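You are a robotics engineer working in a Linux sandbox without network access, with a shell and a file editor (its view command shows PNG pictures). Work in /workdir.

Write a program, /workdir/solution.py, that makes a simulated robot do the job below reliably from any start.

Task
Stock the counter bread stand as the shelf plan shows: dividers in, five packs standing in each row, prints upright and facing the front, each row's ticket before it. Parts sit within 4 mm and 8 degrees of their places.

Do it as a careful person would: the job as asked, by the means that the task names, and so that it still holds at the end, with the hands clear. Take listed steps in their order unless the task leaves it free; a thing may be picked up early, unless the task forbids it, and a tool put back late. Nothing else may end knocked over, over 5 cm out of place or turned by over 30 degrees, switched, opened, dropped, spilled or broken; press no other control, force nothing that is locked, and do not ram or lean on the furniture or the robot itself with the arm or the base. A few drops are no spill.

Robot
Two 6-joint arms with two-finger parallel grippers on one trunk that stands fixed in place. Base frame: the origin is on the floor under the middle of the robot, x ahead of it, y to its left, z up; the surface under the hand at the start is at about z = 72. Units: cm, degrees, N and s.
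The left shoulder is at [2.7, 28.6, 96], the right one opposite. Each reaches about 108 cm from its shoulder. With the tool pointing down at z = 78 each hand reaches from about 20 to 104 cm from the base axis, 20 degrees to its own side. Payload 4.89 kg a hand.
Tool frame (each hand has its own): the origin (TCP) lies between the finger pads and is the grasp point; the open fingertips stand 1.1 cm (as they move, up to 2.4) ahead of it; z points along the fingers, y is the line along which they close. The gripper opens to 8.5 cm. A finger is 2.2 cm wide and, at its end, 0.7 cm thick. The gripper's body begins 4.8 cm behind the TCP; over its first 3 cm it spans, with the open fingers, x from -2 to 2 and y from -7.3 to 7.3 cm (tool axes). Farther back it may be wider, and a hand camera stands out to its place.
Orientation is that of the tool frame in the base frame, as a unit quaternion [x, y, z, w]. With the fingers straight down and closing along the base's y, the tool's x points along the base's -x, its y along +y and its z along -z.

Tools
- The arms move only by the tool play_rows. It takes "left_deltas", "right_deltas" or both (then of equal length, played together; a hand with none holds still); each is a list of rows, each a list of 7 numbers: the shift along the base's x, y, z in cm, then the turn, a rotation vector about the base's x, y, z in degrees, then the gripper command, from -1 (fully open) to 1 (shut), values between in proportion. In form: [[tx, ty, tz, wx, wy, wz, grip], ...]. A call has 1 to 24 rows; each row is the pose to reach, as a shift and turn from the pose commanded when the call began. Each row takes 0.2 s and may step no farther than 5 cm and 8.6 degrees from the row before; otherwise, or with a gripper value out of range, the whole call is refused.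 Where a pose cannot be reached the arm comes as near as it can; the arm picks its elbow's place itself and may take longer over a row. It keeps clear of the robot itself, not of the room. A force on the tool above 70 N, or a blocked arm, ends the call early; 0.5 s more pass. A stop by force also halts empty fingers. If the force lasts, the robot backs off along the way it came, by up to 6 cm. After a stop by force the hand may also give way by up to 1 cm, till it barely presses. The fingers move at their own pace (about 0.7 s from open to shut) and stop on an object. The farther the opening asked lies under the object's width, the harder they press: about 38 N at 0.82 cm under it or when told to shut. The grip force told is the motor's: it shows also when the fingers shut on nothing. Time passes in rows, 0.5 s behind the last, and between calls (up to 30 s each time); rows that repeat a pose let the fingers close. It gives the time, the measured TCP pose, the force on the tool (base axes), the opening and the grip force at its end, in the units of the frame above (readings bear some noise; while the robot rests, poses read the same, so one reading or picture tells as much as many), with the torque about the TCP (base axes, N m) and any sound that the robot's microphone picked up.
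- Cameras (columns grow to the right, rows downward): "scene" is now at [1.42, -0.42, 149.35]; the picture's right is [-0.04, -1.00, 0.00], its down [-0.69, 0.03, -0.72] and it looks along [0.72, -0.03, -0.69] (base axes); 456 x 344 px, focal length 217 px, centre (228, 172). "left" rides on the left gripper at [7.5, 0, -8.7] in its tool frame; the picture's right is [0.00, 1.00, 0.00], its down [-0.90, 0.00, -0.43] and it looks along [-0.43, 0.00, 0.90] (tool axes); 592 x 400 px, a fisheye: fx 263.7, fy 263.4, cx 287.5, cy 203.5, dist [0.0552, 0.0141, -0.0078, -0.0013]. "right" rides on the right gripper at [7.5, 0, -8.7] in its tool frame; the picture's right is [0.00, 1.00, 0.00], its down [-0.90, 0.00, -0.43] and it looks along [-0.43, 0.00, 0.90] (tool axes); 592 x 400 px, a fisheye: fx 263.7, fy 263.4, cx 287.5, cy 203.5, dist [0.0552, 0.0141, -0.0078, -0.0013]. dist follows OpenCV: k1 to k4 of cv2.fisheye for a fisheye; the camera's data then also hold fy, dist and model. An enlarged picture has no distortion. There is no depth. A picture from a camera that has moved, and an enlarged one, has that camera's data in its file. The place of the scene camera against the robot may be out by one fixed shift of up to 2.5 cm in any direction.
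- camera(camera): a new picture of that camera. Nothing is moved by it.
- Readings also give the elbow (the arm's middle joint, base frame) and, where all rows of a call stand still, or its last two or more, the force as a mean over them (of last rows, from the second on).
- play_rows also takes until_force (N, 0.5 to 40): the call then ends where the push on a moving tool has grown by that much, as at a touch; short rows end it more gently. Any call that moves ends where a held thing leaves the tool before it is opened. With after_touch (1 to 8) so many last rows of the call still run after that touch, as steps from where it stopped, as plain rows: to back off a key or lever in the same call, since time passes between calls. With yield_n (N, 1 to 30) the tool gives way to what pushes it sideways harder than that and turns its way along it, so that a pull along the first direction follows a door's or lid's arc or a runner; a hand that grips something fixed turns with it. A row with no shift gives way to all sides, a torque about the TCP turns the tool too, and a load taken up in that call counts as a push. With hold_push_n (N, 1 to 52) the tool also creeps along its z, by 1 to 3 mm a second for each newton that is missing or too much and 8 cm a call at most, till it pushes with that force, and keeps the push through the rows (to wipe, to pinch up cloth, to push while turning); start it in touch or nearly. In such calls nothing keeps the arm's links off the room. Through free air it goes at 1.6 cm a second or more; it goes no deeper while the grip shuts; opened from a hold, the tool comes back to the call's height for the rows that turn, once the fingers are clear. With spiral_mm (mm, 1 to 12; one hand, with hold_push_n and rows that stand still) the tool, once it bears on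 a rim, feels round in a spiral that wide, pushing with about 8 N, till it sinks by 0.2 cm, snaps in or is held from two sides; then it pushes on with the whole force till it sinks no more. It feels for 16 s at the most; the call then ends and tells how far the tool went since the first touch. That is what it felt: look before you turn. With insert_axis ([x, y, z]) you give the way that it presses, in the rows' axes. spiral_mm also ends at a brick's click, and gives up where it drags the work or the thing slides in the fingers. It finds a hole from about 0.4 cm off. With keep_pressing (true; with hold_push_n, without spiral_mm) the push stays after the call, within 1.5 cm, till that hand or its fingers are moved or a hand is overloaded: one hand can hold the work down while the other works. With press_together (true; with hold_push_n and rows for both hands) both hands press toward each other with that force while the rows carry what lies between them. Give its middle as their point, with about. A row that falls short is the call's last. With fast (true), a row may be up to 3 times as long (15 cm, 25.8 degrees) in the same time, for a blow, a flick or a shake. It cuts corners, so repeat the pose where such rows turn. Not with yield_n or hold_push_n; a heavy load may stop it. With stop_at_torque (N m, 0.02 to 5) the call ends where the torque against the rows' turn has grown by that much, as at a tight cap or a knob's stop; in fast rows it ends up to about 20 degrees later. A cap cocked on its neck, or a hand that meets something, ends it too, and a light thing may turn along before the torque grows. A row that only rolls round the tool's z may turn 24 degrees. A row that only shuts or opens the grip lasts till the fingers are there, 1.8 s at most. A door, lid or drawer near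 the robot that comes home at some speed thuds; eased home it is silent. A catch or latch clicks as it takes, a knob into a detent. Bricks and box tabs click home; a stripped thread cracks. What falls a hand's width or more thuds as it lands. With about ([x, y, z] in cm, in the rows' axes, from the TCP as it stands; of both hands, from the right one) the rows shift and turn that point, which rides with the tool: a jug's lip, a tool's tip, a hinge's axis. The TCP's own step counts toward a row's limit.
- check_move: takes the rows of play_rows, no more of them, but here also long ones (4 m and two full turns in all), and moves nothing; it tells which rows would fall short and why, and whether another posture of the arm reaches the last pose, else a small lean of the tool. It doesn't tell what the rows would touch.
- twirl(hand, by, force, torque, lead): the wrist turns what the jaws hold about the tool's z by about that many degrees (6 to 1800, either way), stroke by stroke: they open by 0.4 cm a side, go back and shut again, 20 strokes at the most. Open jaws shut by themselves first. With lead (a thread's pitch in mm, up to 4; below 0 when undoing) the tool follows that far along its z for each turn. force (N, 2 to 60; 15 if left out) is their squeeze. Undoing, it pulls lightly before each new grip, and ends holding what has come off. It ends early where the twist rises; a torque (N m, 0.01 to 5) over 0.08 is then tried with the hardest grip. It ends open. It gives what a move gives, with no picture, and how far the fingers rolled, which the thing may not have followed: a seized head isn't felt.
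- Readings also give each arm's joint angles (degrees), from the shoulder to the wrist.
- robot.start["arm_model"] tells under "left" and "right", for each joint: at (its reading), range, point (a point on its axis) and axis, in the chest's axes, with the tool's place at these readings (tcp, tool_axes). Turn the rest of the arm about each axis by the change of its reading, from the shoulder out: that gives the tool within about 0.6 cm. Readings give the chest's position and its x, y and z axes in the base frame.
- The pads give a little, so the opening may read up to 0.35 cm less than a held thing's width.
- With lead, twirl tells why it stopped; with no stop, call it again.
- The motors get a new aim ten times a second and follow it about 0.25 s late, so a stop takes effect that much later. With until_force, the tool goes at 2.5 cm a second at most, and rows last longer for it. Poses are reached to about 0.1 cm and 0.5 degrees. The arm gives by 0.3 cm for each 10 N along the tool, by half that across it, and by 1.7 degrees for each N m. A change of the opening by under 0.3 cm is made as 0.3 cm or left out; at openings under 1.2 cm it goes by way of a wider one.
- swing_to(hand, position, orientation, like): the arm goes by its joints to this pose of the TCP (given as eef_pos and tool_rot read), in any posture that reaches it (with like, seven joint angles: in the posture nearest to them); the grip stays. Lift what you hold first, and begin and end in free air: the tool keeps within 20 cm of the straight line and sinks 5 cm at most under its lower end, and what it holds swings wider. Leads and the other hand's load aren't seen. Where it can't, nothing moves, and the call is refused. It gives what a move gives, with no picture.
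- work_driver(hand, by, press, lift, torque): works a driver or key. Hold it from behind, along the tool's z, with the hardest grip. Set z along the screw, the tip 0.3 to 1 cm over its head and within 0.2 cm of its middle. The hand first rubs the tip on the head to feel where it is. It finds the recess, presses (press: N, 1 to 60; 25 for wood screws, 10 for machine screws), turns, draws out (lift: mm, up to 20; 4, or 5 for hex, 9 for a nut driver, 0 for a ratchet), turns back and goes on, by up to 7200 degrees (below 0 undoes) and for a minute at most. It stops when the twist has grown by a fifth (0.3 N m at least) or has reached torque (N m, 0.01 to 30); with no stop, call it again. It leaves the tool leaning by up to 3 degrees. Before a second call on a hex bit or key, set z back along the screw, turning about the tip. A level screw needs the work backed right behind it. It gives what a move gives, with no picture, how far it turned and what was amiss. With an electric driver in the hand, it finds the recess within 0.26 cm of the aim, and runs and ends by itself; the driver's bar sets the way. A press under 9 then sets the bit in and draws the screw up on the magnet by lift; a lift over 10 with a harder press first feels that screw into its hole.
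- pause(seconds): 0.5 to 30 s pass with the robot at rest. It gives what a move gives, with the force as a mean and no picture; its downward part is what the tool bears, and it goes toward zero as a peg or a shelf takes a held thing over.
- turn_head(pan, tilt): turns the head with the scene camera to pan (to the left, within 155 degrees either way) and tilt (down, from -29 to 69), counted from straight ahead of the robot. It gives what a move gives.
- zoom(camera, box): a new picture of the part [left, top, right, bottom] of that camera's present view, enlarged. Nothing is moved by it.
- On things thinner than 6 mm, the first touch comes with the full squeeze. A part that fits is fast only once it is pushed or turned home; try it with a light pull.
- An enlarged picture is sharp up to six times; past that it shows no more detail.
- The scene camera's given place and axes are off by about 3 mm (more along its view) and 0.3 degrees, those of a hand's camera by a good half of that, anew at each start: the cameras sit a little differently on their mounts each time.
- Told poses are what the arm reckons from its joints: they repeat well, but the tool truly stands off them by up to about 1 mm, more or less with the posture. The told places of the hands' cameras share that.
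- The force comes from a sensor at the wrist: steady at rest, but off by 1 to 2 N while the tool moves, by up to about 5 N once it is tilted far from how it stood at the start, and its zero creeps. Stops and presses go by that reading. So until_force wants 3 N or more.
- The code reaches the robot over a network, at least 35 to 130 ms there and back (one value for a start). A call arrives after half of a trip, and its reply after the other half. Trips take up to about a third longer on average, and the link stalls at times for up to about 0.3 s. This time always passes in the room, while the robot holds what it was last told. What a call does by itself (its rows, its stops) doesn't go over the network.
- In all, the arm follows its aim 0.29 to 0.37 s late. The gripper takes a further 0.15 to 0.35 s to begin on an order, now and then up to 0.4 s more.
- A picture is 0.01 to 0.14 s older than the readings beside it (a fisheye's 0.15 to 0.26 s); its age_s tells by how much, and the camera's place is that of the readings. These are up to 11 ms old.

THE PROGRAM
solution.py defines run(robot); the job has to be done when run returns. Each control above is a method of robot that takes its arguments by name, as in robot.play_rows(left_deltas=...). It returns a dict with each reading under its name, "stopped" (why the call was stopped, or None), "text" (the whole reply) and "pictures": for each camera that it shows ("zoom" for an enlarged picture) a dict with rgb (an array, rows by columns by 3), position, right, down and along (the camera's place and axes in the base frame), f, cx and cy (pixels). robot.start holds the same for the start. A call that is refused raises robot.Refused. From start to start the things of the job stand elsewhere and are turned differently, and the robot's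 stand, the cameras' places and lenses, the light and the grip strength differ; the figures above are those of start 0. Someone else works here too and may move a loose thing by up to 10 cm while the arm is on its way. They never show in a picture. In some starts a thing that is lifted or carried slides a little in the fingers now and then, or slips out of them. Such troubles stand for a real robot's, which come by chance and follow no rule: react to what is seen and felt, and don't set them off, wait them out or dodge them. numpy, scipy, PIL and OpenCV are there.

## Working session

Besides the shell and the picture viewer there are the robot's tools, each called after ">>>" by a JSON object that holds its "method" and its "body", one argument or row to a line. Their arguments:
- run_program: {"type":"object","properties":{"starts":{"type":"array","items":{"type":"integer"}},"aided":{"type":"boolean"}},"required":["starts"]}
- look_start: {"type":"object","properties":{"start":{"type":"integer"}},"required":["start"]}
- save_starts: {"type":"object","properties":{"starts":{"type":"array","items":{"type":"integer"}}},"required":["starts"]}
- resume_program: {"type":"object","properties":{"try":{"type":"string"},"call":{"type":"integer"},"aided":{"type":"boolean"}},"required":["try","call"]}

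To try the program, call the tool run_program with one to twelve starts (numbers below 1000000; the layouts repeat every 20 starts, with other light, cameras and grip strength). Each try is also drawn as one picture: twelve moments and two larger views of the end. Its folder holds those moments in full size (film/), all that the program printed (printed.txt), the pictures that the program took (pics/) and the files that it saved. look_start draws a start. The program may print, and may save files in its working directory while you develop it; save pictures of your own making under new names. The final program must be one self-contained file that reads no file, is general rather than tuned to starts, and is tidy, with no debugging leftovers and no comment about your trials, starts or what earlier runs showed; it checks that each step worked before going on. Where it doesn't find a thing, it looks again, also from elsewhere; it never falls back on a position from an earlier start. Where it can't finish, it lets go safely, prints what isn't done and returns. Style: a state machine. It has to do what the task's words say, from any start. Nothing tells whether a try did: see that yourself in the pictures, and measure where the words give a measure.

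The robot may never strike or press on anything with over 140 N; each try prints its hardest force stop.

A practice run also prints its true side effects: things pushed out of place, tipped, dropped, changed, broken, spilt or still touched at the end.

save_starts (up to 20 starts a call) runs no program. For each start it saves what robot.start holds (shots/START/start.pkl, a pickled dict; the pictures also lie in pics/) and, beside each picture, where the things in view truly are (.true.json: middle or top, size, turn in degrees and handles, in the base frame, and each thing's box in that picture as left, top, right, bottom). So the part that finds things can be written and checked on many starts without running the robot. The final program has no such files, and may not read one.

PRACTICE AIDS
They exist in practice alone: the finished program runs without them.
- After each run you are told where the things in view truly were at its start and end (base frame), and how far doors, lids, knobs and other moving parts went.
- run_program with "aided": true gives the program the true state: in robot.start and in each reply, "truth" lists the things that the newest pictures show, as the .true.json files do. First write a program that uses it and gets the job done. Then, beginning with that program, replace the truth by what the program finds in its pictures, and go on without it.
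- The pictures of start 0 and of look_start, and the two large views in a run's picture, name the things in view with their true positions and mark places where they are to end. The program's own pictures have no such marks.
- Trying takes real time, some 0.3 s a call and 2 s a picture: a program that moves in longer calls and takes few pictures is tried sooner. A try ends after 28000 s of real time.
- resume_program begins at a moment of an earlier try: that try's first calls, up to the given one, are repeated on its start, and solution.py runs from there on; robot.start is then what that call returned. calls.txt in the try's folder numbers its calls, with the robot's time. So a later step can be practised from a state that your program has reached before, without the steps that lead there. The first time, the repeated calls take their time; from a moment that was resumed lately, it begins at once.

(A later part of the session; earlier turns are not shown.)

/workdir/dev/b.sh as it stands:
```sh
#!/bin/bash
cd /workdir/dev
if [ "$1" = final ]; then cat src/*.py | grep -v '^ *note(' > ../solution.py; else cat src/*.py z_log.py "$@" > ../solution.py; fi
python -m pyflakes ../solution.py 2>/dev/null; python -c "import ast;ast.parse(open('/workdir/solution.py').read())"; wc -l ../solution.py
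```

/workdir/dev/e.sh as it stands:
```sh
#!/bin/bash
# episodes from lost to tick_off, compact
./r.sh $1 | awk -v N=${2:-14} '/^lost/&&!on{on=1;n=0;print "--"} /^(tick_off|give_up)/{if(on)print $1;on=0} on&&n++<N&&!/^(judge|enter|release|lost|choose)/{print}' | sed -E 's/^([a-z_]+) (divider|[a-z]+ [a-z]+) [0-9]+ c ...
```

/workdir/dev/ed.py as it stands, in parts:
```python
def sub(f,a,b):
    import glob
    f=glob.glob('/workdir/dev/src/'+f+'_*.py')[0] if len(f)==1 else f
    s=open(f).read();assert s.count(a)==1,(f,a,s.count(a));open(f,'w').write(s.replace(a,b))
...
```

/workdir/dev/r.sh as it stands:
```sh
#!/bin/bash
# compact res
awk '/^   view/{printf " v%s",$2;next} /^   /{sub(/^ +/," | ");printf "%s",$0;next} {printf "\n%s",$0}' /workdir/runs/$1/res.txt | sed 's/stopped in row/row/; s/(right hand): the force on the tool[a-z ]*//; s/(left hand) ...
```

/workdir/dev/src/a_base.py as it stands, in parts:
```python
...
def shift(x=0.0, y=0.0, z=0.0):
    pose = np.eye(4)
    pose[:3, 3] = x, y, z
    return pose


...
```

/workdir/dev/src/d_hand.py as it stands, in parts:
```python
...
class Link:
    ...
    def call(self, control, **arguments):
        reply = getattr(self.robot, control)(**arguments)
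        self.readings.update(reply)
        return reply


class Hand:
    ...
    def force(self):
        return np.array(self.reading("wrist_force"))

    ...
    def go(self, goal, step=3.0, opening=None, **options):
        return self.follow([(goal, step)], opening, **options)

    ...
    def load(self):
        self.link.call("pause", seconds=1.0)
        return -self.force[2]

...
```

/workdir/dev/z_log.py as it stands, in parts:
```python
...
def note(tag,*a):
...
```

```bash
cd /workdir/dev; cat src/d_hand.py src/f_cameras.py
```

```text
# ---------------------------------------------------------------- arms and hands

FULL_OPENING = 8.5
SOFT_SQUEEZE = 5.3
FINGERS_DOWN = frame([-1, 0, 0], [0, 0, -1])
CAMERA_ON_TOOL = frame([0, 1, 0], [-0.43, 0, 0.903], [7.5, 0, -8.7])
TRAVEL_Z = TABLE_Z + 18.0


def tip_reach(opening):
    """How far the fingertips stand ahead of the TCP."""
    return float(np.interp(opening, [0, 2, 3.5, 5, 6.5, 8.5], [2.38, 2.36, 2.25, 2.03, 1.72, 1.1]))


def gripper_boxes(tool, opening):
    """Boxes (pose, low, high) round the fingers, their links and the palm."""
    tip, half = tip_reach(opening), opening / 2
    finger = [((-1.2, half - 0.1, tip - 4.0), (1.2, half + 1.4, tip + 0.1)),
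              ((-1.6, half + 0.1, tip - 6.0), (1.6, half + 3.3, tip - 3.9)),
              ((-2.0, min(half, 0.6 + half / 2), -8.5), (2.0, 6.8, tip - 5.3))]
    return ([(tool @ turn(z=angle), low, high) for angle in (0, 180) for low, high in finger]
            + [(tool, (-3.2, -4.0, -14.0), (3.2, 4.0, -6.0))])


def gripper_corners(opening):
    """Outer points of the knuckles, the camera, the box opposite it and the wrist, in the tool's axes."""
    spans = [((-1.5, 1.5), opening / 2 + 3.2, (tip_reach(opening) - 4.35,)), ((-2.0, 2.0), 6.75, (-7.3,)),
             ((6.4, 9.9), 1.9, (-8.3, -11.6)), ((-5.4,), 1.7, (-8.4, -12.2)), ((-4.0, 4.0), 4.0, (-14, -20, -28))]
    return np.array([(x, y, z) for xs, half, zs in spans for x in xs for y in (-half, half) for z in zs])


def filled(pose, low, high):
    """Points all through a box, some half a centimetre apart."""
    steps = [np.linspace(start + 0.1, end - 0.1, int(2 * (end - start)) + 1) for start, end in zip(low, high)]
    return apply(pose, np.stack(np.meshgrid(*steps), axis=-1).reshape(-1, 3))


def count_inside(points, boxes):
    count = 0
    for pose, low, high in boxes:
        local = (points - pose[:3, 3]) @ pose[:3, :3]
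        count += np.all((local > low) & (local < high), axis=-1).sum()
    return count


class Arm:
    """Closed-form kinematics of one arm in its elbow-up posture; the left mirrors the right."""

    def __init__(self, model, chest):
        points, axes = np.array(model["point"]), np.array(model["axis"])
        self.mirror = np.array([1.0, np.sign(axes[0][2]), 1.0])
        self.base = points[0] + chest
        self.upper = np.linalg.norm(np.cross(points[3] - points[1], axes[1]))
        self.fore = np.linalg.norm(np.cross(points[4] - points[3], axes[1]))
        self.offset = abs((points[5] - points[0]) @ axes[1])
        self.wrist = abs((points[6] - points[5]) @ axes[5])
        self.tool = abs((model["tcp"] - points[5]) @ axes[6])

    def solve(self, tool):
        """Angles that fix the tool's orientation (pan, pitch, swing, roll), and the reach to spare."""
        x_axis, z_axis = tool[:3, 0] * self.mirror, tool[:3, 2] * self.mirror
        wrist = (tool[:3, 3] - self.base) * self.mirror - self.tool * z_axis
        radius = np.sqrt(max(wrist[0] ** 2 + wrist[1] ** 2 - self.offset ** 2, 1.0))
        pan = np.arctan2(wrist[1], wrist[0]) - np.arctan2(self.offset, radius)
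        back = turn(z=-np.degrees(pan))[:3, :3]
        x_axis, z_axis = back @ x_axis, back @ z_axis
        pitch = np.arctan2(-z_axis[0], -z_axis[2])
        link = np.array([np.cos(pitch), 0, -np.sin(pitch)])
        roll = np.arctan2(z_axis @ np.cross(x_axis, link), -link @ x_axis)
        stretch = np.hypot(radius - self.wrist * link[0], wrist[2] - self.wrist * link[2])
        angles = np.degrees([pan, pitch, np.arccos(np.clip(z_axis[1], -1, 1)), roll])
        return angles, min(self.upper + self.fore - stretch, stretch - 22.0)

    def spare(self, tool):
        """How much farther than this the arm could reach; below 0 if it can't take the pose."""
        (pan, _, swing, roll), left_over = self.solve(tool)
        return left_over if abs(roll) < 170 and 20 < swing < 160 and abs(pan) < 75 else -1.0

    def orientation(self, angles):
        pan, pitch, swing, roll = angles
        axes = (turn(z=pan) @ turn(y=pitch) @ turn(x=-swing) @ turn(y=roll))[:3, :3]
        return frame(-axes[:, 0] * self.mirror, axes[:, 1] * self.mirror)


class Link:
    """The robot, with its newest readings kept at hand."""

    def __init__(self, robot):
        self.robot = robot
        self.readings = dict(robot.start)

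    def call(self, control, **arguments):
        reply = getattr(self.robot, control)(**arguments)
        self.readings.update(reply)
        return reply


class Hand:
    """One arm with its gripper. Moves return why they were stopped, or None."""

    def __init__(self, link, side):
        self.link, self.side = link, side
        self.arm = Arm(link.readings["arm_model"][side], np.array(link.readings["chest position"]))
        self.asked, self.trims = self.opening, collections.defaultdict(float)
        self.rest = shift(38, 1.24 * self.arm.base[1], TABLE_Z + 32) @ FINGERS_DOWN
        self.tall_things = []

    def reading(self, name):
        return self.link.readings[f"{self.side}_{name}"]

    @property
    def pose(self):
        pose = shift(*self.reading("eef_pos"))
        pose[:3, :3] = Rotation.from_quat(self.reading("tool_rot")).as_matrix()
        return pose

    @property
    def opening(self):
        return self.reading("opening")

    @property
    def squeeze(self):
        return self.reading("grasp_force")

    @property
    def force(self):
        return np.array(self.reading("wrist_force"))

    def play(self, poses, opening=None, **options):
        """Plays one row for each pose, in as few calls as it takes."""
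        if opening is not None:
            self.asked = opening
        grip = float(np.clip(1 - 2 * self.asked / FULL_OPENING, -1, 1))
        origin = self.pose
        for first in range(0, len(poses), 24):
            batch = poses[first:first + 24]
            rows = [[*(pose[:3, 3] - origin[:3, 3]).tolist(), *untwist(pose @ inverse(origin))[3:].tolist(), grip]
                    for pose in batch]
            reply = self.link.call("play_rows", **{f"{self.side}_deltas": rows}, **options)
            stopped = reply["stopped"] or next((name for name in reply if "out of reach" in name), None)
            if stopped:
                return stopped
            origin = batch[-1]
        return None

    def line(self, start, end, step):
        """Poses on a straight line, with the wrist turning the way that its joints allow."""
        first, last = self.arm.solve(start)[0], self.arm.solve(end)[0]
        distance, angle = apart(start, end)
        count = int(max(1, np.ceil(distance / step), np.ceil(angle / 8)))
        while True:
            poses = [shift(*(start[:3, 3] + share * (end[:3, 3] - start[:3, 3])))
                     @ self.arm.orientation(first + share * (last - first))
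                     for share in np.linspace(0, 1, count + 1)]
            if all(apart(a, b)[1] < 8.3 for a, b in zip(poses, poses[1:])):
                return poses[1:]
            count += 1 + count // 8

    def follow(self, legs, opening=None, **options):
        """Goes through the legs, each a goal pose and the length of a row on the way there."""
        poses, start = [], self.pose
        for end, step in legs:
            poses += self.line(start, end, step)
            start = end
        return self.play(poses + poses[-1:] * 2, opening, **options)

    def go(self, goal, step=3.0, opening=None, **options):
        return self.follow([(goal, step)], opening, **options)

    def passes(self, tool):
        """Whether the hand, with a part in it, keeps off the tall things."""
        load = [(x, y, 6.5) for x in (-6, 6) for y in (-3, 3)]
        return not count_inside(apply(tool, [*gripper_corners(FULL_OPENING), *load]), self.tall_things)

    def travel(self, goal, opening=None):
        """Goes up, across and down, over the low things and round the tall ones."""
        ends = [shift(z=max(TRAVEL_Z - pose[2, 3], 0)) @ pose for pose in (self.pose, goal)]
        way = ends
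        for back in (8, 16):
            if not all(self.passes(pose) for a, b in zip(way, way[1:]) for pose in self.line(a, b, 2.0)[1:-2]):
                way = [ends[0], *(shift(x=-back) @ end for end in ends if end[0, 3] > 80), ends[1]]
        stopped = self.follow([(way[0], 2.5), *((pose, 4.5) for pose in way[1:]), (goal, 2.5)], opening)
        if not stopped and not near(self.pose, goal, 0.5, 1.5):
            stopped = self.go(goal)
        return stopped

    def grip(self, opening):
        return self.play([self.pose], opening)

    def close(self, grip):
        """Shuts on a hard part. A soft one is pinched, and the squeeze that this gives trims the next pinch."""
        trim = self.trims[grip.width]
        for _ in range(6 if grip.soft else 0):
            stopped = self.grip(grip.ask + trim)
            if not stopped and self.opening < grip.width + 0.15 and self.squeeze < 12:
                trim += (self.squeeze - SOFT_SQUEEZE) / 45
                if abs(self.squeeze - SOFT_SQUEEZE) < 1.6:
                    self.trims[grip.width] = max(trim, -0.2)
                    return
            self.grip(grip.width + 0.4)
        self.grip(grip.ask + trim)

    def load(self):
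        self.link.call("pause", seconds=1.0)
        return -self.force[2]

    def holds(self, grip):
        return max(self.asked, 0.15) < self.opening < grip.width + 0.5 and self.squeeze > 0.7

    def park(self):
        if apart(self.pose, self.rest)[0] > 2:
            return self.travel(self.rest)
        return None

    def viewpoint(self, target, distance, glance, yaw):
        """A pose from which the camera sees the target that far off the vertical, or as near to it as it can."""
        outward = unit((target - self.arm.base) * [1, 1, 0])
        for slant in range(max(glance - 38, 0), 61, 5):
            tool = twist([0, 0, 0, *(slant * np.cross(outward, UP))]) @ turn(z=yaw) @ FINGERS_DOWN
            sight = apply(tool @ CAMERA_ON_TOOL @ turn(x=25 - min(glance, 38)), [0, 0, distance])
            tool = shift(*(target - sight)) @ tool
            if self.arm.spare(tool) > 1 and tool[2, 3] > TABLE_Z + 14 and self.passes(tool):
                return tool
        return None


# ---------------------------------------------------------------- cameras

CLOSE, WIDE, WIDEST = [118, 33, 458, 373], [88, 0, 488, 400], [48, 0, 528, 400]


def white_point(pictures):
    """The colour of the counter top in the pictures."""
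    top = np.array([(x, y, TABLE_Z) for x in range(52, 100) for y in range(-60, 60)], float)
    views = [View(picture, 1.0, np.eye(4)) for picture in pictures]
    pixels = np.concatenate([sample(view.colour, view.project(top)[None])[0, view.shows(top)] for view in views])
    low, high = np.percentile(pixels.min(1), [75, 92])
    return np.median(pixels[(pixels.min(1) >= low) & (pixels.min(1) <= high)], axis=0)


class HandCamera:
    """The camera on a hand. Its true seat is found from where it sees the open finger pads."""

    def __init__(self, hand):
        self.hand = hand
        self.white, self.correction = None, np.eye(4)

    def shoot(self, box):
        return self.hand.link.call("zoom", camera=self.hand.side, box=box)["pictures"]["zoom"]

    def calibrate(self):
        """Moves the open hand to its rest; the brightest of the pictures on the way leaves only the fingers dark."""
        hand, pictures, seats = self.hand, [], []
        inward = -np.sign(hand.rest[1, 3])
        for forward, yaw in ((22, 25), (10, -20), (0, 0), (5, 45), (0, -45)):
            hand.travel(shift(x=forward) @ hand.rest @ turn(z=-inward * yaw), FULL_OPENING)
            pictures.append(self.shoot(CLOSE))
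            seats.append(untwist(inverse(hand.pose) @ View(pictures[-1], 1.0, np.eye(4)).pose))
            if len(pictures) < 3:
                continue
            self.white = white_point(pictures)
            blend = dict(pictures[0], rgb=np.max([picture["rgb"] for picture in pictures], axis=0))
            view = View(blend, self.white, np.eye(4), FINGER_BACKS)
            view.pose = twist(np.mean(seats, axis=0))
            pads = fit([OPEN_PADS], [view], np.eye(4), [0.2] * 6, reaches=(18, 10, 5, 3))
            if pads.share > 0.6:
                self.correction = inverse(view.pose) @ inverse(pads.pose) @ view.pose
                return

    def true_up(self, stand):
        """Looks at the stand before and after half a turn of the wrist, and aims the camera so that both agree."""
        hand, middle, fits = self.hand, stand[:3, 3] + 4 * UP, []
        over = hand.viewpoint(middle, 27, 13, 0)
        for roll in () if over is None else (-90, 90):
            hand.travel(over @ turn(z=roll), 0.0)
            fits.append(fit([STAND, SLOTS], [self.look()], stand, [0.3, 0.3, 0.04, 0, 0, 0.6]))
        if fits and min(found.share for found in fits) > 0.6:
            sideways = (fits[1].pose - fits[0].pose)[:3, 3] @ hand.pose[:3, 1] / 2
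            aim = turn(x=np.degrees(sideways / apply(inverse(hand.pose), middle)[2]))
            self.correction = inverse(CAMERA_ON_TOOL) @ aim @ CAMERA_ON_TOOL @ self.correction
            note("aim", sideways, fits[0].share, fits[1].share)

    def look(self, box=None):
        screens = gripper_boxes(self.hand.pose, self.hand.opening) + self.hand.tall_things
        return View(self.shoot(box or WIDE), self.white, self.correction, screens)


class SceneCamera:
    """The head camera. Its views are put together from enlarged tiles."""

    ZOOM = 4

    def __init__(self, link):
        self.link = link
        self.correction = np.eye(4)

    def look(self, points, screens=()):
        whole = self.link.call("camera", camera="scene")["pictures"]["scene"]
        plain = View(whole, 1.0, self.correction)
        tile = plain.size // self.ZOOM
        pixels = np.clip(plain.project(points), 0, plain.size)
        counts = np.maximum(np.ceil(np.ptp(pixels, axis=0) / tile), 1).astype(int)
        corner = np.clip((pixels.min(0) + pixels.max(0) - counts * tile) // 2, 0, plain.size - counts * tile)
        tiles = [[self.tile(corner + tile * (column, row), tile) for column in range(counts[0])]
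                 for row in range(counts[1])]
        joined = dict(tiles[0][0], rgb=np.vstack([np.hstack([each["rgb"] for each in row]) for row in tiles]))
        return View(joined, white_point([whole]), self.correction, screens)

    def tile(self, corner, size):
        box = [int(edge) for edge in (*corner, *(corner + size))]
        return self.link.call("zoom", camera="scene", box=box)["pictures"]["zoom"]

    def calibrate(self, view, stand):
        """Shifts the camera, and this view of it, so that it sees the stand where a hand has measured it."""
        seen = fit([STAND], [view], slide(STAND, view, stand, 5).pose, [1.5, 1.5, 1.5, 0, 0, 0.3])
        if seen.share > 0.7:
            change = inverse(view.pose) @ stand @ inverse(seen.pose) @ view.pose
            self.correction, view.pose = self.correction @ change, view.pose @ change
```

```bash
cd /workdir/dev; ./e.sh 029_start11 16 190 | head -120
```

```text
--
trace@121 v21 v22 v23 | green pack 92.3 at [ -8.2 -29.8 3.8] rl [ -0.8 -83.7] yaw 10.8 err [ 0.0 0.0 -0.1] dyaw 0.3 tt 169
approach@127 | leg right 37 11.6 -0.6 4
grasp@129 | seize 0 6.6 4.6 [0.4 1. 1. ] | load -0.9
carry@141
check_offer@144 v24 v25 v26 | green pack 33.5 at [-2.9 4.9 29.3] rl [-8.4 8.8] yaw -145.3 err [-0.1 -0.1 -0.5] dyaw 2.3 tt 81
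take_over@150 | seize 0 3.5 4.8 [-0.6 0. 0.3]
carry@157
align@160 v27 | green pack 0.7 at [ 4.0 2.2 14.2] rl [1.1 7.5] yaw 0.8 err [ 0.0 0.2 -0.0] dyaw -2.6 tt 81
insert@162 | in [-0.7 -0.0 -0.1] [-0.8 0. 2.7] TRUE [ 3.8 12.6 5.7 ] y2 t95 h[74.2, 81.2]
verify@166 v28 | green pack 0.7 at [ 4.0 12.6 5.7 ] rl [ 0.4 -2.1] yaw 1.7 err [0.1 0.2 0. ] dyaw -0.7 tt 91
lean@167 v29 | green pack 0.8 at [ 4.9 12.5 5.7 ] rl [-0. 16.5] yaw 2.0 err [ 0.0 0.1 -0. ] dyaw -0.3 tt 75
tick_off
--
trace@211 v35 v36 v37 | green pack 40.5 at [ 1.7 -29.4 3.5] rl [ 0.7 -23.6] yaw 4.3 err [ 0.0 -0. -0.1] dyaw -0.1 tt 114
approach@217 | leg right 0 1.1 0.0 2
grasp@219 | seize 0 3.5 5.6 [0. 0. 0.4] | load 1.5
carry@225
align@227 v38 | green pack 0.7 at [-2.9 -1.1 14.4] rl [-0.2 -7.3] yaw 0.5 err [ 0.1 -0.0 -0.1] dyaw -0.1 tt 96
insert@229 | in [-0.6 0.0 -0.1] [-0.4 0.6 3. ] TRUE [-3.4 12.8 5.7 ] y0 t96 h[74.2, 81.2]
verify@233 v39 | green pack 0.7 at [-3.1 12.7 5.7 ] rl [-0. -2.8] yaw -0.5 err [ 0.0 0.0 -0. ] dyaw -0.1 tt 91
lean@234 v40 | green pack 0.8 at [-2.1 12.6 5.7 ] rl [ 0. 19.3] yaw 0.2 err [-0.0 0.0 -0. ] dyaw 0.6 tt 72
tick_off
--
trace@249 v42 v43 v44 | green pack 46.1 at [ 7.3 -29.5 3.5] rl [-0.6 -2.8] yaw 0.9 err [-0.0 0.1 -0.1] dyaw -0.7 tt 91
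approach@255 | leg right 0 0.5 0.0 1
grasp@257 | seize 0 3.4 5.4 [-0.4 -0.8 0.5] | load 0.3
carry@263
align@265 v45 | green pack 0.7 at [-6.8 -1.0 14.4] rl [0.1 0.1] yaw -0.5 err [ 0.0 0.0 -0.0] dyaw -0.1 tt 90
insert@267 | STOP 268 row 24 ([63.9, 8.0, 79.6], [0.0, -0.2, 1.2]) | in [-0.6 0.0 -0.1] [ 0. -0.2 1.2] TRUE [-7.0 12.6 5.7 ] y0 t97 h[74.1, 81.3]
verify@270 v46 | green pack 0.8 at [-6.7 12.6 5.7 ] rl [ 0. -2.1] yaw -0.0 err [0.1 0.1 0. ] dyaw -0.5 tt 91
lean@271 v47 | green pack 0.7 at [-5.7 12.5 5.7 ] rl [ 0.3 18.4] yaw 0.3 err [-0.0 0.1 0. ] dyaw 0.8 tt 73
tick_off
--
trace@294 v50 v51 v52 | blue pack 41.9 at [-9.6 37.4 5.4] rl [-11. 120.1] yaw 30.7 err [-0.1 0.1 -0.1] dyaw 0.2 tt 37
approach@300 | leg left 20 12.5 0.0 5
grasp@302 | STOP 305 row 4 ([65.0, 32.3, 81.6], [0.5, 1.7, 1.1]) 
trace@306 v53 v54 v55 | blue pack 52.6 at [-9.5 37.4 5.3] rl [-11.8 116.6] yaw 29.1 err [ 0.0 0.0 -0.1] dyaw -1.4 tt 37
approach@312 | leg left 22 12.3 0.0 5
grasp@313 | STOP 316 row 4 ([64.8, 32.2, 81.6], [0.2, 1.8, 0.6]) 
trace@317 v56 v57 v58 | blue pack 49.0 at [-9.6 37.5 5.4] rl [-11.5 117. ] yaw 29.4 err [ 0.0 0.0 -0.0] dyaw -1.1 tt 37
approach@324 | leg left 20 14.4 0.0 5
grasp@326 | STOP 329 row 4 ([64.8, 32.2, 81.6], [0.6, 1.7, 2.0]) 
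trace@330 v59 v60 v61 | blue pack 51.5 at [-9.6 37.5 5.3] rl [-11.4 119.4] yaw 29.6 err [ 0.0 0.0 -0.1] dyaw -0.9 tt 37
approach@336
tick_off
--
trace@397 v71 v72 v73 | blue pack 47.7 at [ 1.9 49.0 3.9] rl [ 1.3 94.2] yaw -170.8 err [-0.2 -0.1 -0.1] dyaw -0.3 tt 4
approach@403 | leg left 25 18.6 0.6 3
grasp@404 | STOP 407 row 7 ([73.7, 42.4, 78.4], [-0.2, 0.5, 0.0]) 
trace@408 v74 v75 v76 | blue pack 75.3 at [ 1.9 49.0 3.6] rl [ 1.3 91.4] yaw -169.6 err [-0.2 -0.0 -0.4] dyaw 0.9 tt 4
approach@415
approach@415 | leg left 0 0.4 0.0 2
aim@417 v77 | blue pack 1.0 at [ 7.3 49.4 3.6] rl [ 0. 17.7] yaw 16.8 err [-0.0 0.1 -0.0] dyaw -0.7 tt 71
grasp@418 | STOP 421 row 7 ([79.0, 44.4, 79.5], [-0.7, -0.3, -0.1]) 
trace@422 v78 v79 v80 | blue pack 79.6 at [ 1.8 49.0 3.8 ] rl [ 0.9 91.1] yaw -170.4 err [-0.2 -0.1 -0.3 ] dyaw -0.8 tt 4
approach@428 | leg left 25 10.8 0.0 3
grasp@429 | STOP 432 row 5 ([74.3, 42.5, 79.1], [0.0, 0.7, 0.4]) 
trace@433 v81 v82 v83 | blue pack 83.6 at [ 1.9 49.0 3.7] rl [ 1.1 94.3] yaw -169.3 err [-0.2 -0.0 -0.3] dyaw 0.2 tt 3
give_up
--
trace@508 v101 v102 v103 | green ticket 18.9 at [ 16.2 -29.9 2.0] rl [-0.1 -1.6] yaw -1.1 err [ 0.1 -0.0 -0.1] dyaw -1.6 tt 0
approach@514 | leg right 0 0.5 0.0 1
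grasp@516 | seize 0 0.4 23.2 [0.1 0. 1.3] | load 0.0
carry@522
align@524 v104 | green ticket 0.8 at [-12.2 -1.0 14.2] rl [ 0. -0.2] yaw 0.2 err [ 0.0 -0.0 -0.2] dyaw -0.3 tt 0
back_out@526
trace@526 v105 v106 v107 | green ticket 12.3 at [-12.5 12.4 3.1] rl [ -0.1 174. ] yaw -179.4 err [0.2 0.0 0.1] dyaw 0.2 tt 0
tick_off
--
trace@565 v114 v115 v116 | pink ticket 27.7 at [ 12.4 -25.3 0.4] rl [ 3.4 -81.8] yaw 7.0 
approach@571 | leg right 24 10.8 -0.3 1
grasp@572 | STOP 575 row 11 ([82.7, -30.9, 73.9], [-0.4, 1.1, 2.7]) | seize 0.5 5.3 0.9 [ 0.4 -0.5 2.8] | load -0.3
carry@579
trace@580 v117 v118 v119 | pink ticket 44.3 at [ 12.5 -25.2 0.2] rl [ -0. -83.9] yaw 3.6 
approach@586
give_up
```

```bash
cd /workdir/dev; ./e.sh 029_start19 22 170 | head -130
```

```text
--
trace@125 v22 v23 v24 | green pack 79.9 at [ -6.6 -27.6 4.1] rl [ 1.8 -74.6] yaw 3.7 err [ 0.2 -0.0 0.1] dyaw 0.5 tt 157
approach@131 | leg right 37 18.5 -0.6 4
grasp@133 | STOP 136 row 8 ([68.2, -35.1, 78.2], [0.3, -0.5, 0.5]) 
trace@137 v25 v26 v27 | green pack 84.7 at [ -6.6 -27.6 4.2] rl [ 2.4 -74.2] yaw 3.4 err [ 0.2 -0.0 0.2] dyaw 0.2 tt 157
approach@143 | leg right 41 18.1 0.6 4
grasp@144 | STOP 147 row 9 ([68.0, -35.1, 78.2], [0.0, -0.7, 1.7]) 
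trace@148 v28 v29 v30 | green pack 88.6 at [ -6.6 -27.6 4.2] rl [ 2.6 -73.6] yaw 3.3 err [ 0.2 -0.0 0.2] dyaw 0.0 tt 157
approach@155
approach@155 | leg right 0 0.5 0.0 3
aim@157 v31 | green pack 1.0 at [ -0.1 -28.5 3.7] rl [ 0.5 18.3] yaw 0.4 err [-0.0 0.0 0.0] dyaw 0.2 tt 73
grasp@158 | STOP 168 row 1 (right hand): the held thing left the tool; ([74.4, -37.5, 77.8], [-1.1, 0.5, 0.7]) TRUE [ -0.8 -28.7 3.7] y2 t78 h[72.1, 79.3] | STOP 170 stop
carry@174
align@176 v32 | green pack 0.7 at [ 4.1 -1.2 14.3 ] rl [-0.1 12.9] yaw 0.6 err [-0.0 0.0 0. ] dyaw -1.8 tt 77
insert@178 | STOP 180 row 5 ([76.4, 3.7, 79.7], [-0.9, 0.4, 1.6]) | in [-0.6 -0.0 -0.1] [-0.9 0.4 1.6] TRUE [ 3.9 12.5 5.7 ] y2 t98 h[74.1, 81.3]
verify@182 v33 | green pack 0.7 at [ 4.2 12.6 5.7 ] rl [ 0. -0.6] yaw 2.3 err [-0.0 0.0 0. ] dyaw -0.2 tt 91
tick_off
--
trace@238 v40 v41 v42 | green pack 74.6 at [ -2.4 -10.8 4.3] rl [ -1.3 -88.6] yaw -95.1 err [ 0.0 -0.0 0.2] dyaw 0.5 tt 176
approach@244 | leg left 32 12.2 -0.6 2
grasp@247 | seize 0 7.0 5.1 [0.2 1.6 1.2] | load 0.9
carry@259
trace@262 v43 v44 v45 | green pack 2.7 at [-4.0 32.7 11.3] rl [-23.7 -58.2] yaw 64.8 
find@269 v46 v47 v48 v49 v50
find@280 v51 v52 v53 v54 v55 v56 v57 v58 v59 v60 v61 | green pack 3.9 at [ 7.1 29.6 4.7] rl [ 11.8 140.6] yaw -35.8 v62 v63 v64 | part green pack 6.9 at [-3.6 43.0 4.1] r
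approach@340 | leg right 37 10.9 0.0 1
grasp@342 | seize 0 6.5 6.1 [0. 0.3 1.6] | load 1.0
carry@354
check_offer@357 v74 v75 v76 | green pack 25.0 at [-4.9 9.7 29.5] rl [-11.3 20.4] yaw -148.2 err [-0.1 -0.1 -0.4] dyaw 2.4 tt 71
carry@363
check_offer@366 v77 v78 v79 | green pack 15.7 at [-5.2 9.1 30.2] rl [-19.7 -0.5] yaw -152.0 err [ 0.0 -0.0 -0.2] dyaw -1.4 tt 91
take_over@372 | seize 0 3.4 4.5 [-0.1 1.1 1.3]
carry@379
align@382 v80 | green pack 0.6 at [-3.0 5.5 14.7 ] rl [ 0.4 -2.3] yaw 0.3 err [ 0.1 0.0 -0.2 ] dyaw -1.0 tt 91
insert@384 | in [-0.5 -0.0 -0.0] [0.9 0.2 4.4] TRUE [-3.4 12.4 5.7 ] y0 t96 h[74.2, 81.2]
tick_off
--
trace@470 v106 v107 v108 | green pack 62.1 at [ -2.0 -10.2 4.4] rl [ -1.9 -86.4] yaw -88.8 err [ 0.0 -0.0 0.3] dyaw -1.1 tt 176
approach@476 | leg right 41 11.1 0.0 1
grasp@477 | STOP 480 row 11 ([74.0, -19.2, 77.3], [0.2, -0.3, -0.1]) | seize 0.8 6.8 3.7 [0.3 0.5 0.7] | load 2.3
carry@486
trace@487 v109 v110 v111 | green pack 64.2 at [ -1.9 -10.3 4.4] rl [ -1.7 -86.9] yaw -89.4 err [ 0.1 -0.1 0.3] dyaw -1.7 tt 176
approach@493 | leg right 41 11.1 0.0 1
grasp@494 | STOP 497 row 11 ([74.2, -19.2, 77.2], [0.4, 0.2, 0.2]) | seize 0.7 6.9 3.7 [ 0.3 -0.3 1.9] | load 1.9
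carry@505
trace@508 v112 v113 v114 | green pack 18.9 at [ -1.7 -10.6 4.1] rl [ -1.7 -97.5] yaw -84.3 err [0.1 0.0 0.0] dyaw 2.4 tt 176
approach@514 | leg right 41 11.7 0.6 1
grasp@515 | STOP 518 row 11 ([74.2, -18.7, 76.7], [0.3, 0.6, 1.0]) | seize 0.5 6.9 3.9 [ 0.4 -1.7 1.8] | load 0.3
carry@524
trace@525 v115 v116 v117 | green pack 62.3 at [ -1.8 -10.3 4.4] rl [ -2.6 -85.1] yaw -87.5 err [ 0.0 -0.0 0.3] dyaw 0.2 tt 176
approach@531 | leg right 41 11.5 0.0 1
give_up
--
trace@750 v155 v156 v157 | blue pack 41.0 at [-1.8 35.2 5.9] rl [ 3.5 -3. ] yaw 1.1 err [ 0.0 0.0 -0.0] dyaw -0.2 tt 92
approach@756 | leg left 1 1.2 0.0 5
grasp@758 | STOP 761 row 10 ([70.4, 26.5, 81.1], [0.0, 0.0, 0.9]) 
trace@762 v158 v159 v160 | blue pack 44.2 at [-1.8 35.1 5.9] rl [-1.5 -1.2] yaw 1.4 err [ 0.0 -0.0 -0.0] dyaw 0.1 tt 90
approach@768 | leg left 3 1.7 0.0 5
grasp@770 | STOP 773 row 12 ([70.2, 26.6, 80.4], [0.3, 0.0, 3.5]) | STOP 777 stopped in row 1 (left hand): the held thing left the tool; ([70.2, 26.6, 80.6], [0.4, 0.9, 1
carry@781
align@783 v161 
survey@784 v162 v163 
carry@794
align@797 v164 
survey@798 v165 v166 
carry@808
align@811 v167 
survey@812 v168 v169 
carry@822
give_up
--
trace@953 v196 v197 v198 | green ticket 17.0 at [ 19.6 -42.4 3.0] rl [ -0.1 178.2] yaw 163.8 err [-0.0 -0.1 0.0] dyaw 0.5 tt 0
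approach@959 | leg right 0 1.1 0.0 1
grasp@961 | seize 0 0.4 33.5 [-0.4 0. 1.2] | load 1.0
carry@967
align@969 v199 
survey@970 v200 v201 
carry@980
align@983 v202 
survey@984 v203 v204 
carry@994
align@997 v205 
survey@998 v206 v207 
carry@1008
align@1011 v208 
survey@1012 v209 v210 
carry@1022
give_up
--
trace@1156 v238 v239 v240 | pink ticket 37.4 at [ 19.8 -33.9 1.1] rl [ 0.8 119.8] yaw 162.6 
approach@1162 | leg right 18 18.3 0.3 1
grasp@1163 | seize 0 5.6 17.4 [-1.3 -0.4 2.2] | load 0.8
carry@1169
check_offer@1171 v241 v242 v243 | pink ticket 21.0 at [-5.0 9.2 29.8] rl [ 0.3 175. ] yaw -138.4 
take_over@1177 | seize 0 0.4 33.8 [0.4 2.5 1.2]
carry@1184
align@1186 v244 | pink ticket 0.9 at [-12.4 -13.3 14.2] rl [-0.3 0.1] yaw -1.4 
insert@1188 | STOP 1189 row 16 ([62.3, -22.7, 78.9], [-0.8, 0.2, 1.4]) | in [ 0.0 -0. 1.0] [-0.8 0.2 1.4] 
feel_slot@1189 | in [ 0.0 -0.1 1.0] [ 0. -0.1 5.7] 
back_out@1190
carry@1191
align@1193 v245 | pink ticket 0.9 at [-12.2 -13.7 14.3] rl [0.3 0.4] yaw -0.1 
insert@1195 | STOP 1196 row 15 ([62.3, -22.6, 78.8], [-0.6, -0.2, 1.6]) | in [ 0.0 -0.0 1.0] [-0.6 -0.2 1.6] 
feel_slot@1196 | in [ 0.2 -0.2 1.0] [-0.7 0.2 6.7] 
back_out@1197
carry@1198
align@1200 v246 | pink ticket 0.9 at [-12.0 -13.9 14.3] rl [0. 0.1] yaw -0.5 
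give_up
```

```bash
cd /workdir/dev; cat r.sh; cat w.py | head -40; ls ../runs 2>/dev/null | tail -5; ls ..; for s in 11 13 19 5; do ./r.sh 029_start$s | grep -o 'seize[^|]*| load [-0-9.]*' | awk '{printf "%s/%s/%s ", $3,$4,$NF}'; echo; done
```

```text
#!/bin/bash
# compact res
awk '/^   view/{printf " v%s",$2;next} /^   /{sub(/^ +/," | ");printf "%s",$0;next} {printf "\n%s",$0}' /workdir/runs/$1/res.txt | sed 's/stopped in row/row/; s/(right hand): the force on the tool[a-z ]*//; s/(left hand): the force on the tool[a-z ]*//; s/  */ /g'
# crops round located parts: w.py size run:idx ...
exec(open('/workdir/dev/h.py').read())
ims=[];S=int(sys.argv[1]);O=int(os.environ.get('O',260));RS={}
for a in sys.argv[2:]:
    if ':' in a: r,a=a.split(':');R=RS.get(r) or RS.setdefault(r,Run(r))
    i=int(a);v=R.view(i);n=[x[1] for k in range(i,min(i+3,len(R.v))) for x in R.notes(k) if x[0]=='part'];it=[];c=v.centre
    if n:
        w=n[0][0].split();P=Divider() if w[0]=='divider' else {'pack':Pack,'ticket':Ticket}[w[1]](w[0]);c=v.project(n[0][2][:3,3])
        if not os.environ.get('RAW'): it=[(Shape('dark',cuboid(-P.half,P.half)),n[0][2])]
    im=cv2.resize(cv2.getRectSubPix(overlay(v,it,reach=1),(S,S),tuple(map(float,c))),(O,O),interpolation=cv2.INTER_AREA if S>O else cv2.INTER_CUBIC)
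    cv2.putText(im,f'{r[9:]}:{i}',(3,14),0,.5,(255,0,255),1);ims.append(im)
mont(ims,min(len(ims),int(os.environ.get('C',4))))
028_start5
029_start11
029_start13
029_start19
029_start5
dev
pics
runs
shots
solution.py
start0
0.29/21.5/1.1 0.29/22.4/1.5 3.48/4.4/0.4 3.48/4.1/0.3 6.69/4.6/-0.9 3.48/4.4/0.2 3.51/6.7/1.2 3.51/5.6/1.5 3.44/5.4/0.3 3.36/3.7/0.5 3.48/6.2/0.7 3.4/4.2/0.3 3.36/4.7/1.0 0.4/23.7/0.4 0.4/23.2/0.0 0.4/23.1/0.3 0.4/23.5/0.3 5.36/0.9/-0.3 
0.28/30.6/1.4 0.28/31.1/0.1 3.48/4.8/0.8 3.48/5.1/0.8 6.6/4.3/-0.3 3.76/18.4/0.0 3.72/16.3/0.8 6.56/5.9/0.6 3.72/13.6/0.3 3.4/4.6/1.1 0.4/32.1/0.9 5.64/17.2/-0.2 0.4/31.5/0.1 0.4/31.6/0.8 5.6/16.7/1.2 
0.29/32.9/0.7 0.29/32.4/1.4 3.48/4.5/1.7 3.48/5.6/0.1 3.59/4.3/1.5 3.51/4.1/0.8 3.51/3.9/1.1 7.05/5.1/0.9 6.52/6.1/1.0 6.92/6.3/1.1 6.88/3.7/2.3 6.92/3.7/1.9 6.99/3.9/0.3 6.84/4.8/1.3 7.12/9.6/0.6 6.95/5.1/0.4 6.99/5.4/1.7 6.84/5.3/1.6 6.95/4.3/1.8 6.8/3.7/1.5 7.2/11.3/0.7 3.36/5.1/0.7 3.29/5.0/1.4 0.4/33.7/0.7 0.4/33.5/1.0 0.4/34.3/0.7 0.4/34.0/0.6 5.6/17.4/0.8 0.4/34.2/1.6 0.4/33.5/1.1 0.4/34.0/0.2 
0.29/19.8/0.9 0.29/20.5/1.0 3.48/4.5/1.7 3.48/5.7/1.9 3.48/4.4/0.1 3.48/5.9/0.7 3.48/6.7/1.0 3.39/4.0/0.3 6.44/3.0/0.4 3.57/6.6/2.0 3.39/4.2/0.0 3.57/6.4/1.3 3.39/5.0/1.1 3.45/4.0/1.0 0.41/21.6/1.3 0.41/21.1/1.5 0.41/21.2/1.5 0.41/21.2/1.0 5.6/19.3/0.7 
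```

```bash
cd /workdir/dev; cp -r src bak/src029; cat ed.py; PYTHONPATH=. python - <<'E'
from ed import sub
sub('g','''        source, bare = self.loose[self.part].pop(0), self.hand.load()
''','''        source = self.loose[self.part].pop(0)
''')
sub('g','''        self.hand.go(shift(z=3) @ self.taken_at, 1)
        note("load", self.hand.load() - bare)
''','')
sub('d','''    def load(self):
        self.link.call("pause", seconds=1.0)
        return -self.force[2]

''','')
E
./b.sh; cat z_log.py
```

```text
def sub(f,a,b):
    import glob
    f=glob.glob('/workdir/dev/src/'+f+'_*.py')[0] if len(f)==1 else f
    s=open(f).read();assert s.count(a)==1,(f,a,s.count(a));open(f,'w').write(s.replace(a,b))
def between(f,a,b,new):
    import glob
    s=open(glob.glob('/workdir/dev/src/'+f+'_*.py')[0]).read();i=s.index(a);j=s.index(b,i);sub(f,s[i:j],new)
1784 ../solution.py


# ======== DEV LOGGER
import pickle,time,traceback
_EV=[];_OUT=[None];_J=[None];_TR=[None]
np.set_printoptions(suppress=True,precision=2,linewidth=200)
_N={'divider':'divider','green pack':'soft roll pack','blue pack':'milk roll pack','pink pack':'bean roll pack','green ticket':'soft roll ticket','blue ticket':'milk roll ticket','pink ticket':'bean roll ticket'}
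def _truth(name):
    o=[]
    for t in _TR[0] or []:
        if name in t['name']:
            P=shift(*t['centre'])@turn(z=t['yaw']+90)
            if 'stand' in t['name']: P[2,3]=72
            o.append((P,t))
    return o
def _w(*a):
    if _OUT[0] is None: _OUT[0]=open('res.txt','w')
    print(*[round(float(x),2) if isinstance(x,(float,np.floating)) else x for x in a],file=_OUT[0],flush=True)
def note(tag,*a):
    _EV.append(('note',tag,a))
    if tag=='stand':
        T=_truth('stand');P=a[1];_w('   stand',a[0],untwist(inverse(T[0][0])@P)[[0,1,2,5]] if T else (P[:3,3],round(heading(P),1)))
    elif tag=='part':
        P=a[2];T=sorted(_truth(_N[a[0]]),key=lambda t:apart(t[0],P)[0]);S=_J[0].counter.stand;r=untwist(inverse(levelled(P))@P)[3:5]
        e=''
        if T and apart(T[0][0],P)[0]<3: e='err %s dyaw %.1f truetilt %s'%(levelled(P)[:3,:3].T@(P-T[0][0])[:3,3],(heading(P)-heading(T[0][0])+90)%180-90,T[0][1]['tilt'])
        _w('   part',a[0],float(a[1]),'at',(inverse(S)@P)[:3,3],'roll,lean',r.round(1),'yaw %.1f'%heading(inverse(S)@P),e)
    elif tag in('in','sag'): _w('  ',tag,*a,_near())
    else: _w('  ',tag,*a)
def _near():
    J=_J[0];T=sorted(_truth(_N[J.part.name]),key=lambda t:apart(t[0],J.hand.pose)[0]);S=_truth('stand')
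    if not T or not S: return ''
    S=shift(*S[0][0][:3,3])@turn(z=heading(J.counter.stand));P,t=T[0]
    return 'TRUE %s y%d t%d h%s'%((inverse(S)@P)[:3,3],heading(inverse(S)@P),t['tilt'],t['foot_top_z'])
class _Proxy:
    def __init__(s,r): s.r=r;s.start=r.start;s.Refused=r.Refused;s.n=0;_TR[0]=r.start.get('truth')
    def __getattr__(s,name):
        def f(**k):
            r=getattr(s.r,name)(**k);s.n+=1
            if r.get('truth'): _TR[0]=r['truth']
            _EV.append(('call',s.n,name,{a:b for a,b in r.items() if a not in('pictures','text')},[a for a in k]))
            if r.get('stopped'): _w('   STOP call',s.n,r['stopped'][:60],*[(r[h+'_eef_pos'],r[h+'_wrist_force']) for h in('left','right') if h+'_deltas' in k],_near() if 'left the tool' in r['stopped'] else '')
            if 'thud' in r['text']: _w('   THUD call',s.n)
            return r
        return f
_vi=View.__init__
def _view(s,picture,white,correction,screens=()):
    _vi(s,picture,white,correction,screens)
    if not np.isscalar(white):
        _EV.append(('view',dict(picture,rgb=cv2.imencode('.jpg',picture['rgb'][:,:,::-1],[1,96,cv2.IMWRITE_JPEG_SAMPLING_FACTOR,cv2.IMWRITE_JPEG_SAMPLING_FACTOR_444])[1]),white,correction,list(screens),_TR[0],_J[0].hand.pose,_J[0].counter.stand,_J[0].state))
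        _w('   view',sum(e[0]=='view' for e in _EV)-1)
def run(robot):
    View.__init__=_view
    p=_Proxy(robot);job=_J[0]=Job(p);t0=time.time();job.state=''
    import inspect
    src=inspect.getsource(Job) if False else None
    names=[n for n in vars(Job) if not n.startswith('_')];names=names[names.index('prepare'):]
    def wrap(n,f):
        def g(*a):
            job.state=n
            _w(n,job.part.name if job.todo else '',len(job.counter.placed),'call',p.n,'t',job.link.readings.get('time_s'),*a);_EV.append(('state',n));return f(*a)
        g.__name__=n;return g
    for n in names: setattr(job,n,wrap(n,getattr(job,n)))
    try: job.run()
    except Exception: _w(traceback.format_exc());print('CRASH')
    finally:
        try:
            if job.counter.stand is not None:
                v=job.scene.look(apply(job.counter.stand,[(x,y,z) for x in(-15,14) for y in(-20,20) for z in(0,10)]))
                cv2.imwrite('end.png',np.clip(v.colour[:,:,::-1]*200,0,255).astype(np.uint8))
                if _TR[0]:
                    S=_truth('stand')[0][0]
                    for n in _N.values(): _w('END',n,*['(%.1f %.1f %.1f y%d t%d)'%(*(inverse(S)@P)[:3,3],heading(inverse(S)@P),t['tilt']) for P,t in _truth(n)])
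        except Exception: _w(traceback.format_exc())
        _w('real',time.time()-t0);pickle.dump(_EV,open('log.pkl','wb'))
```

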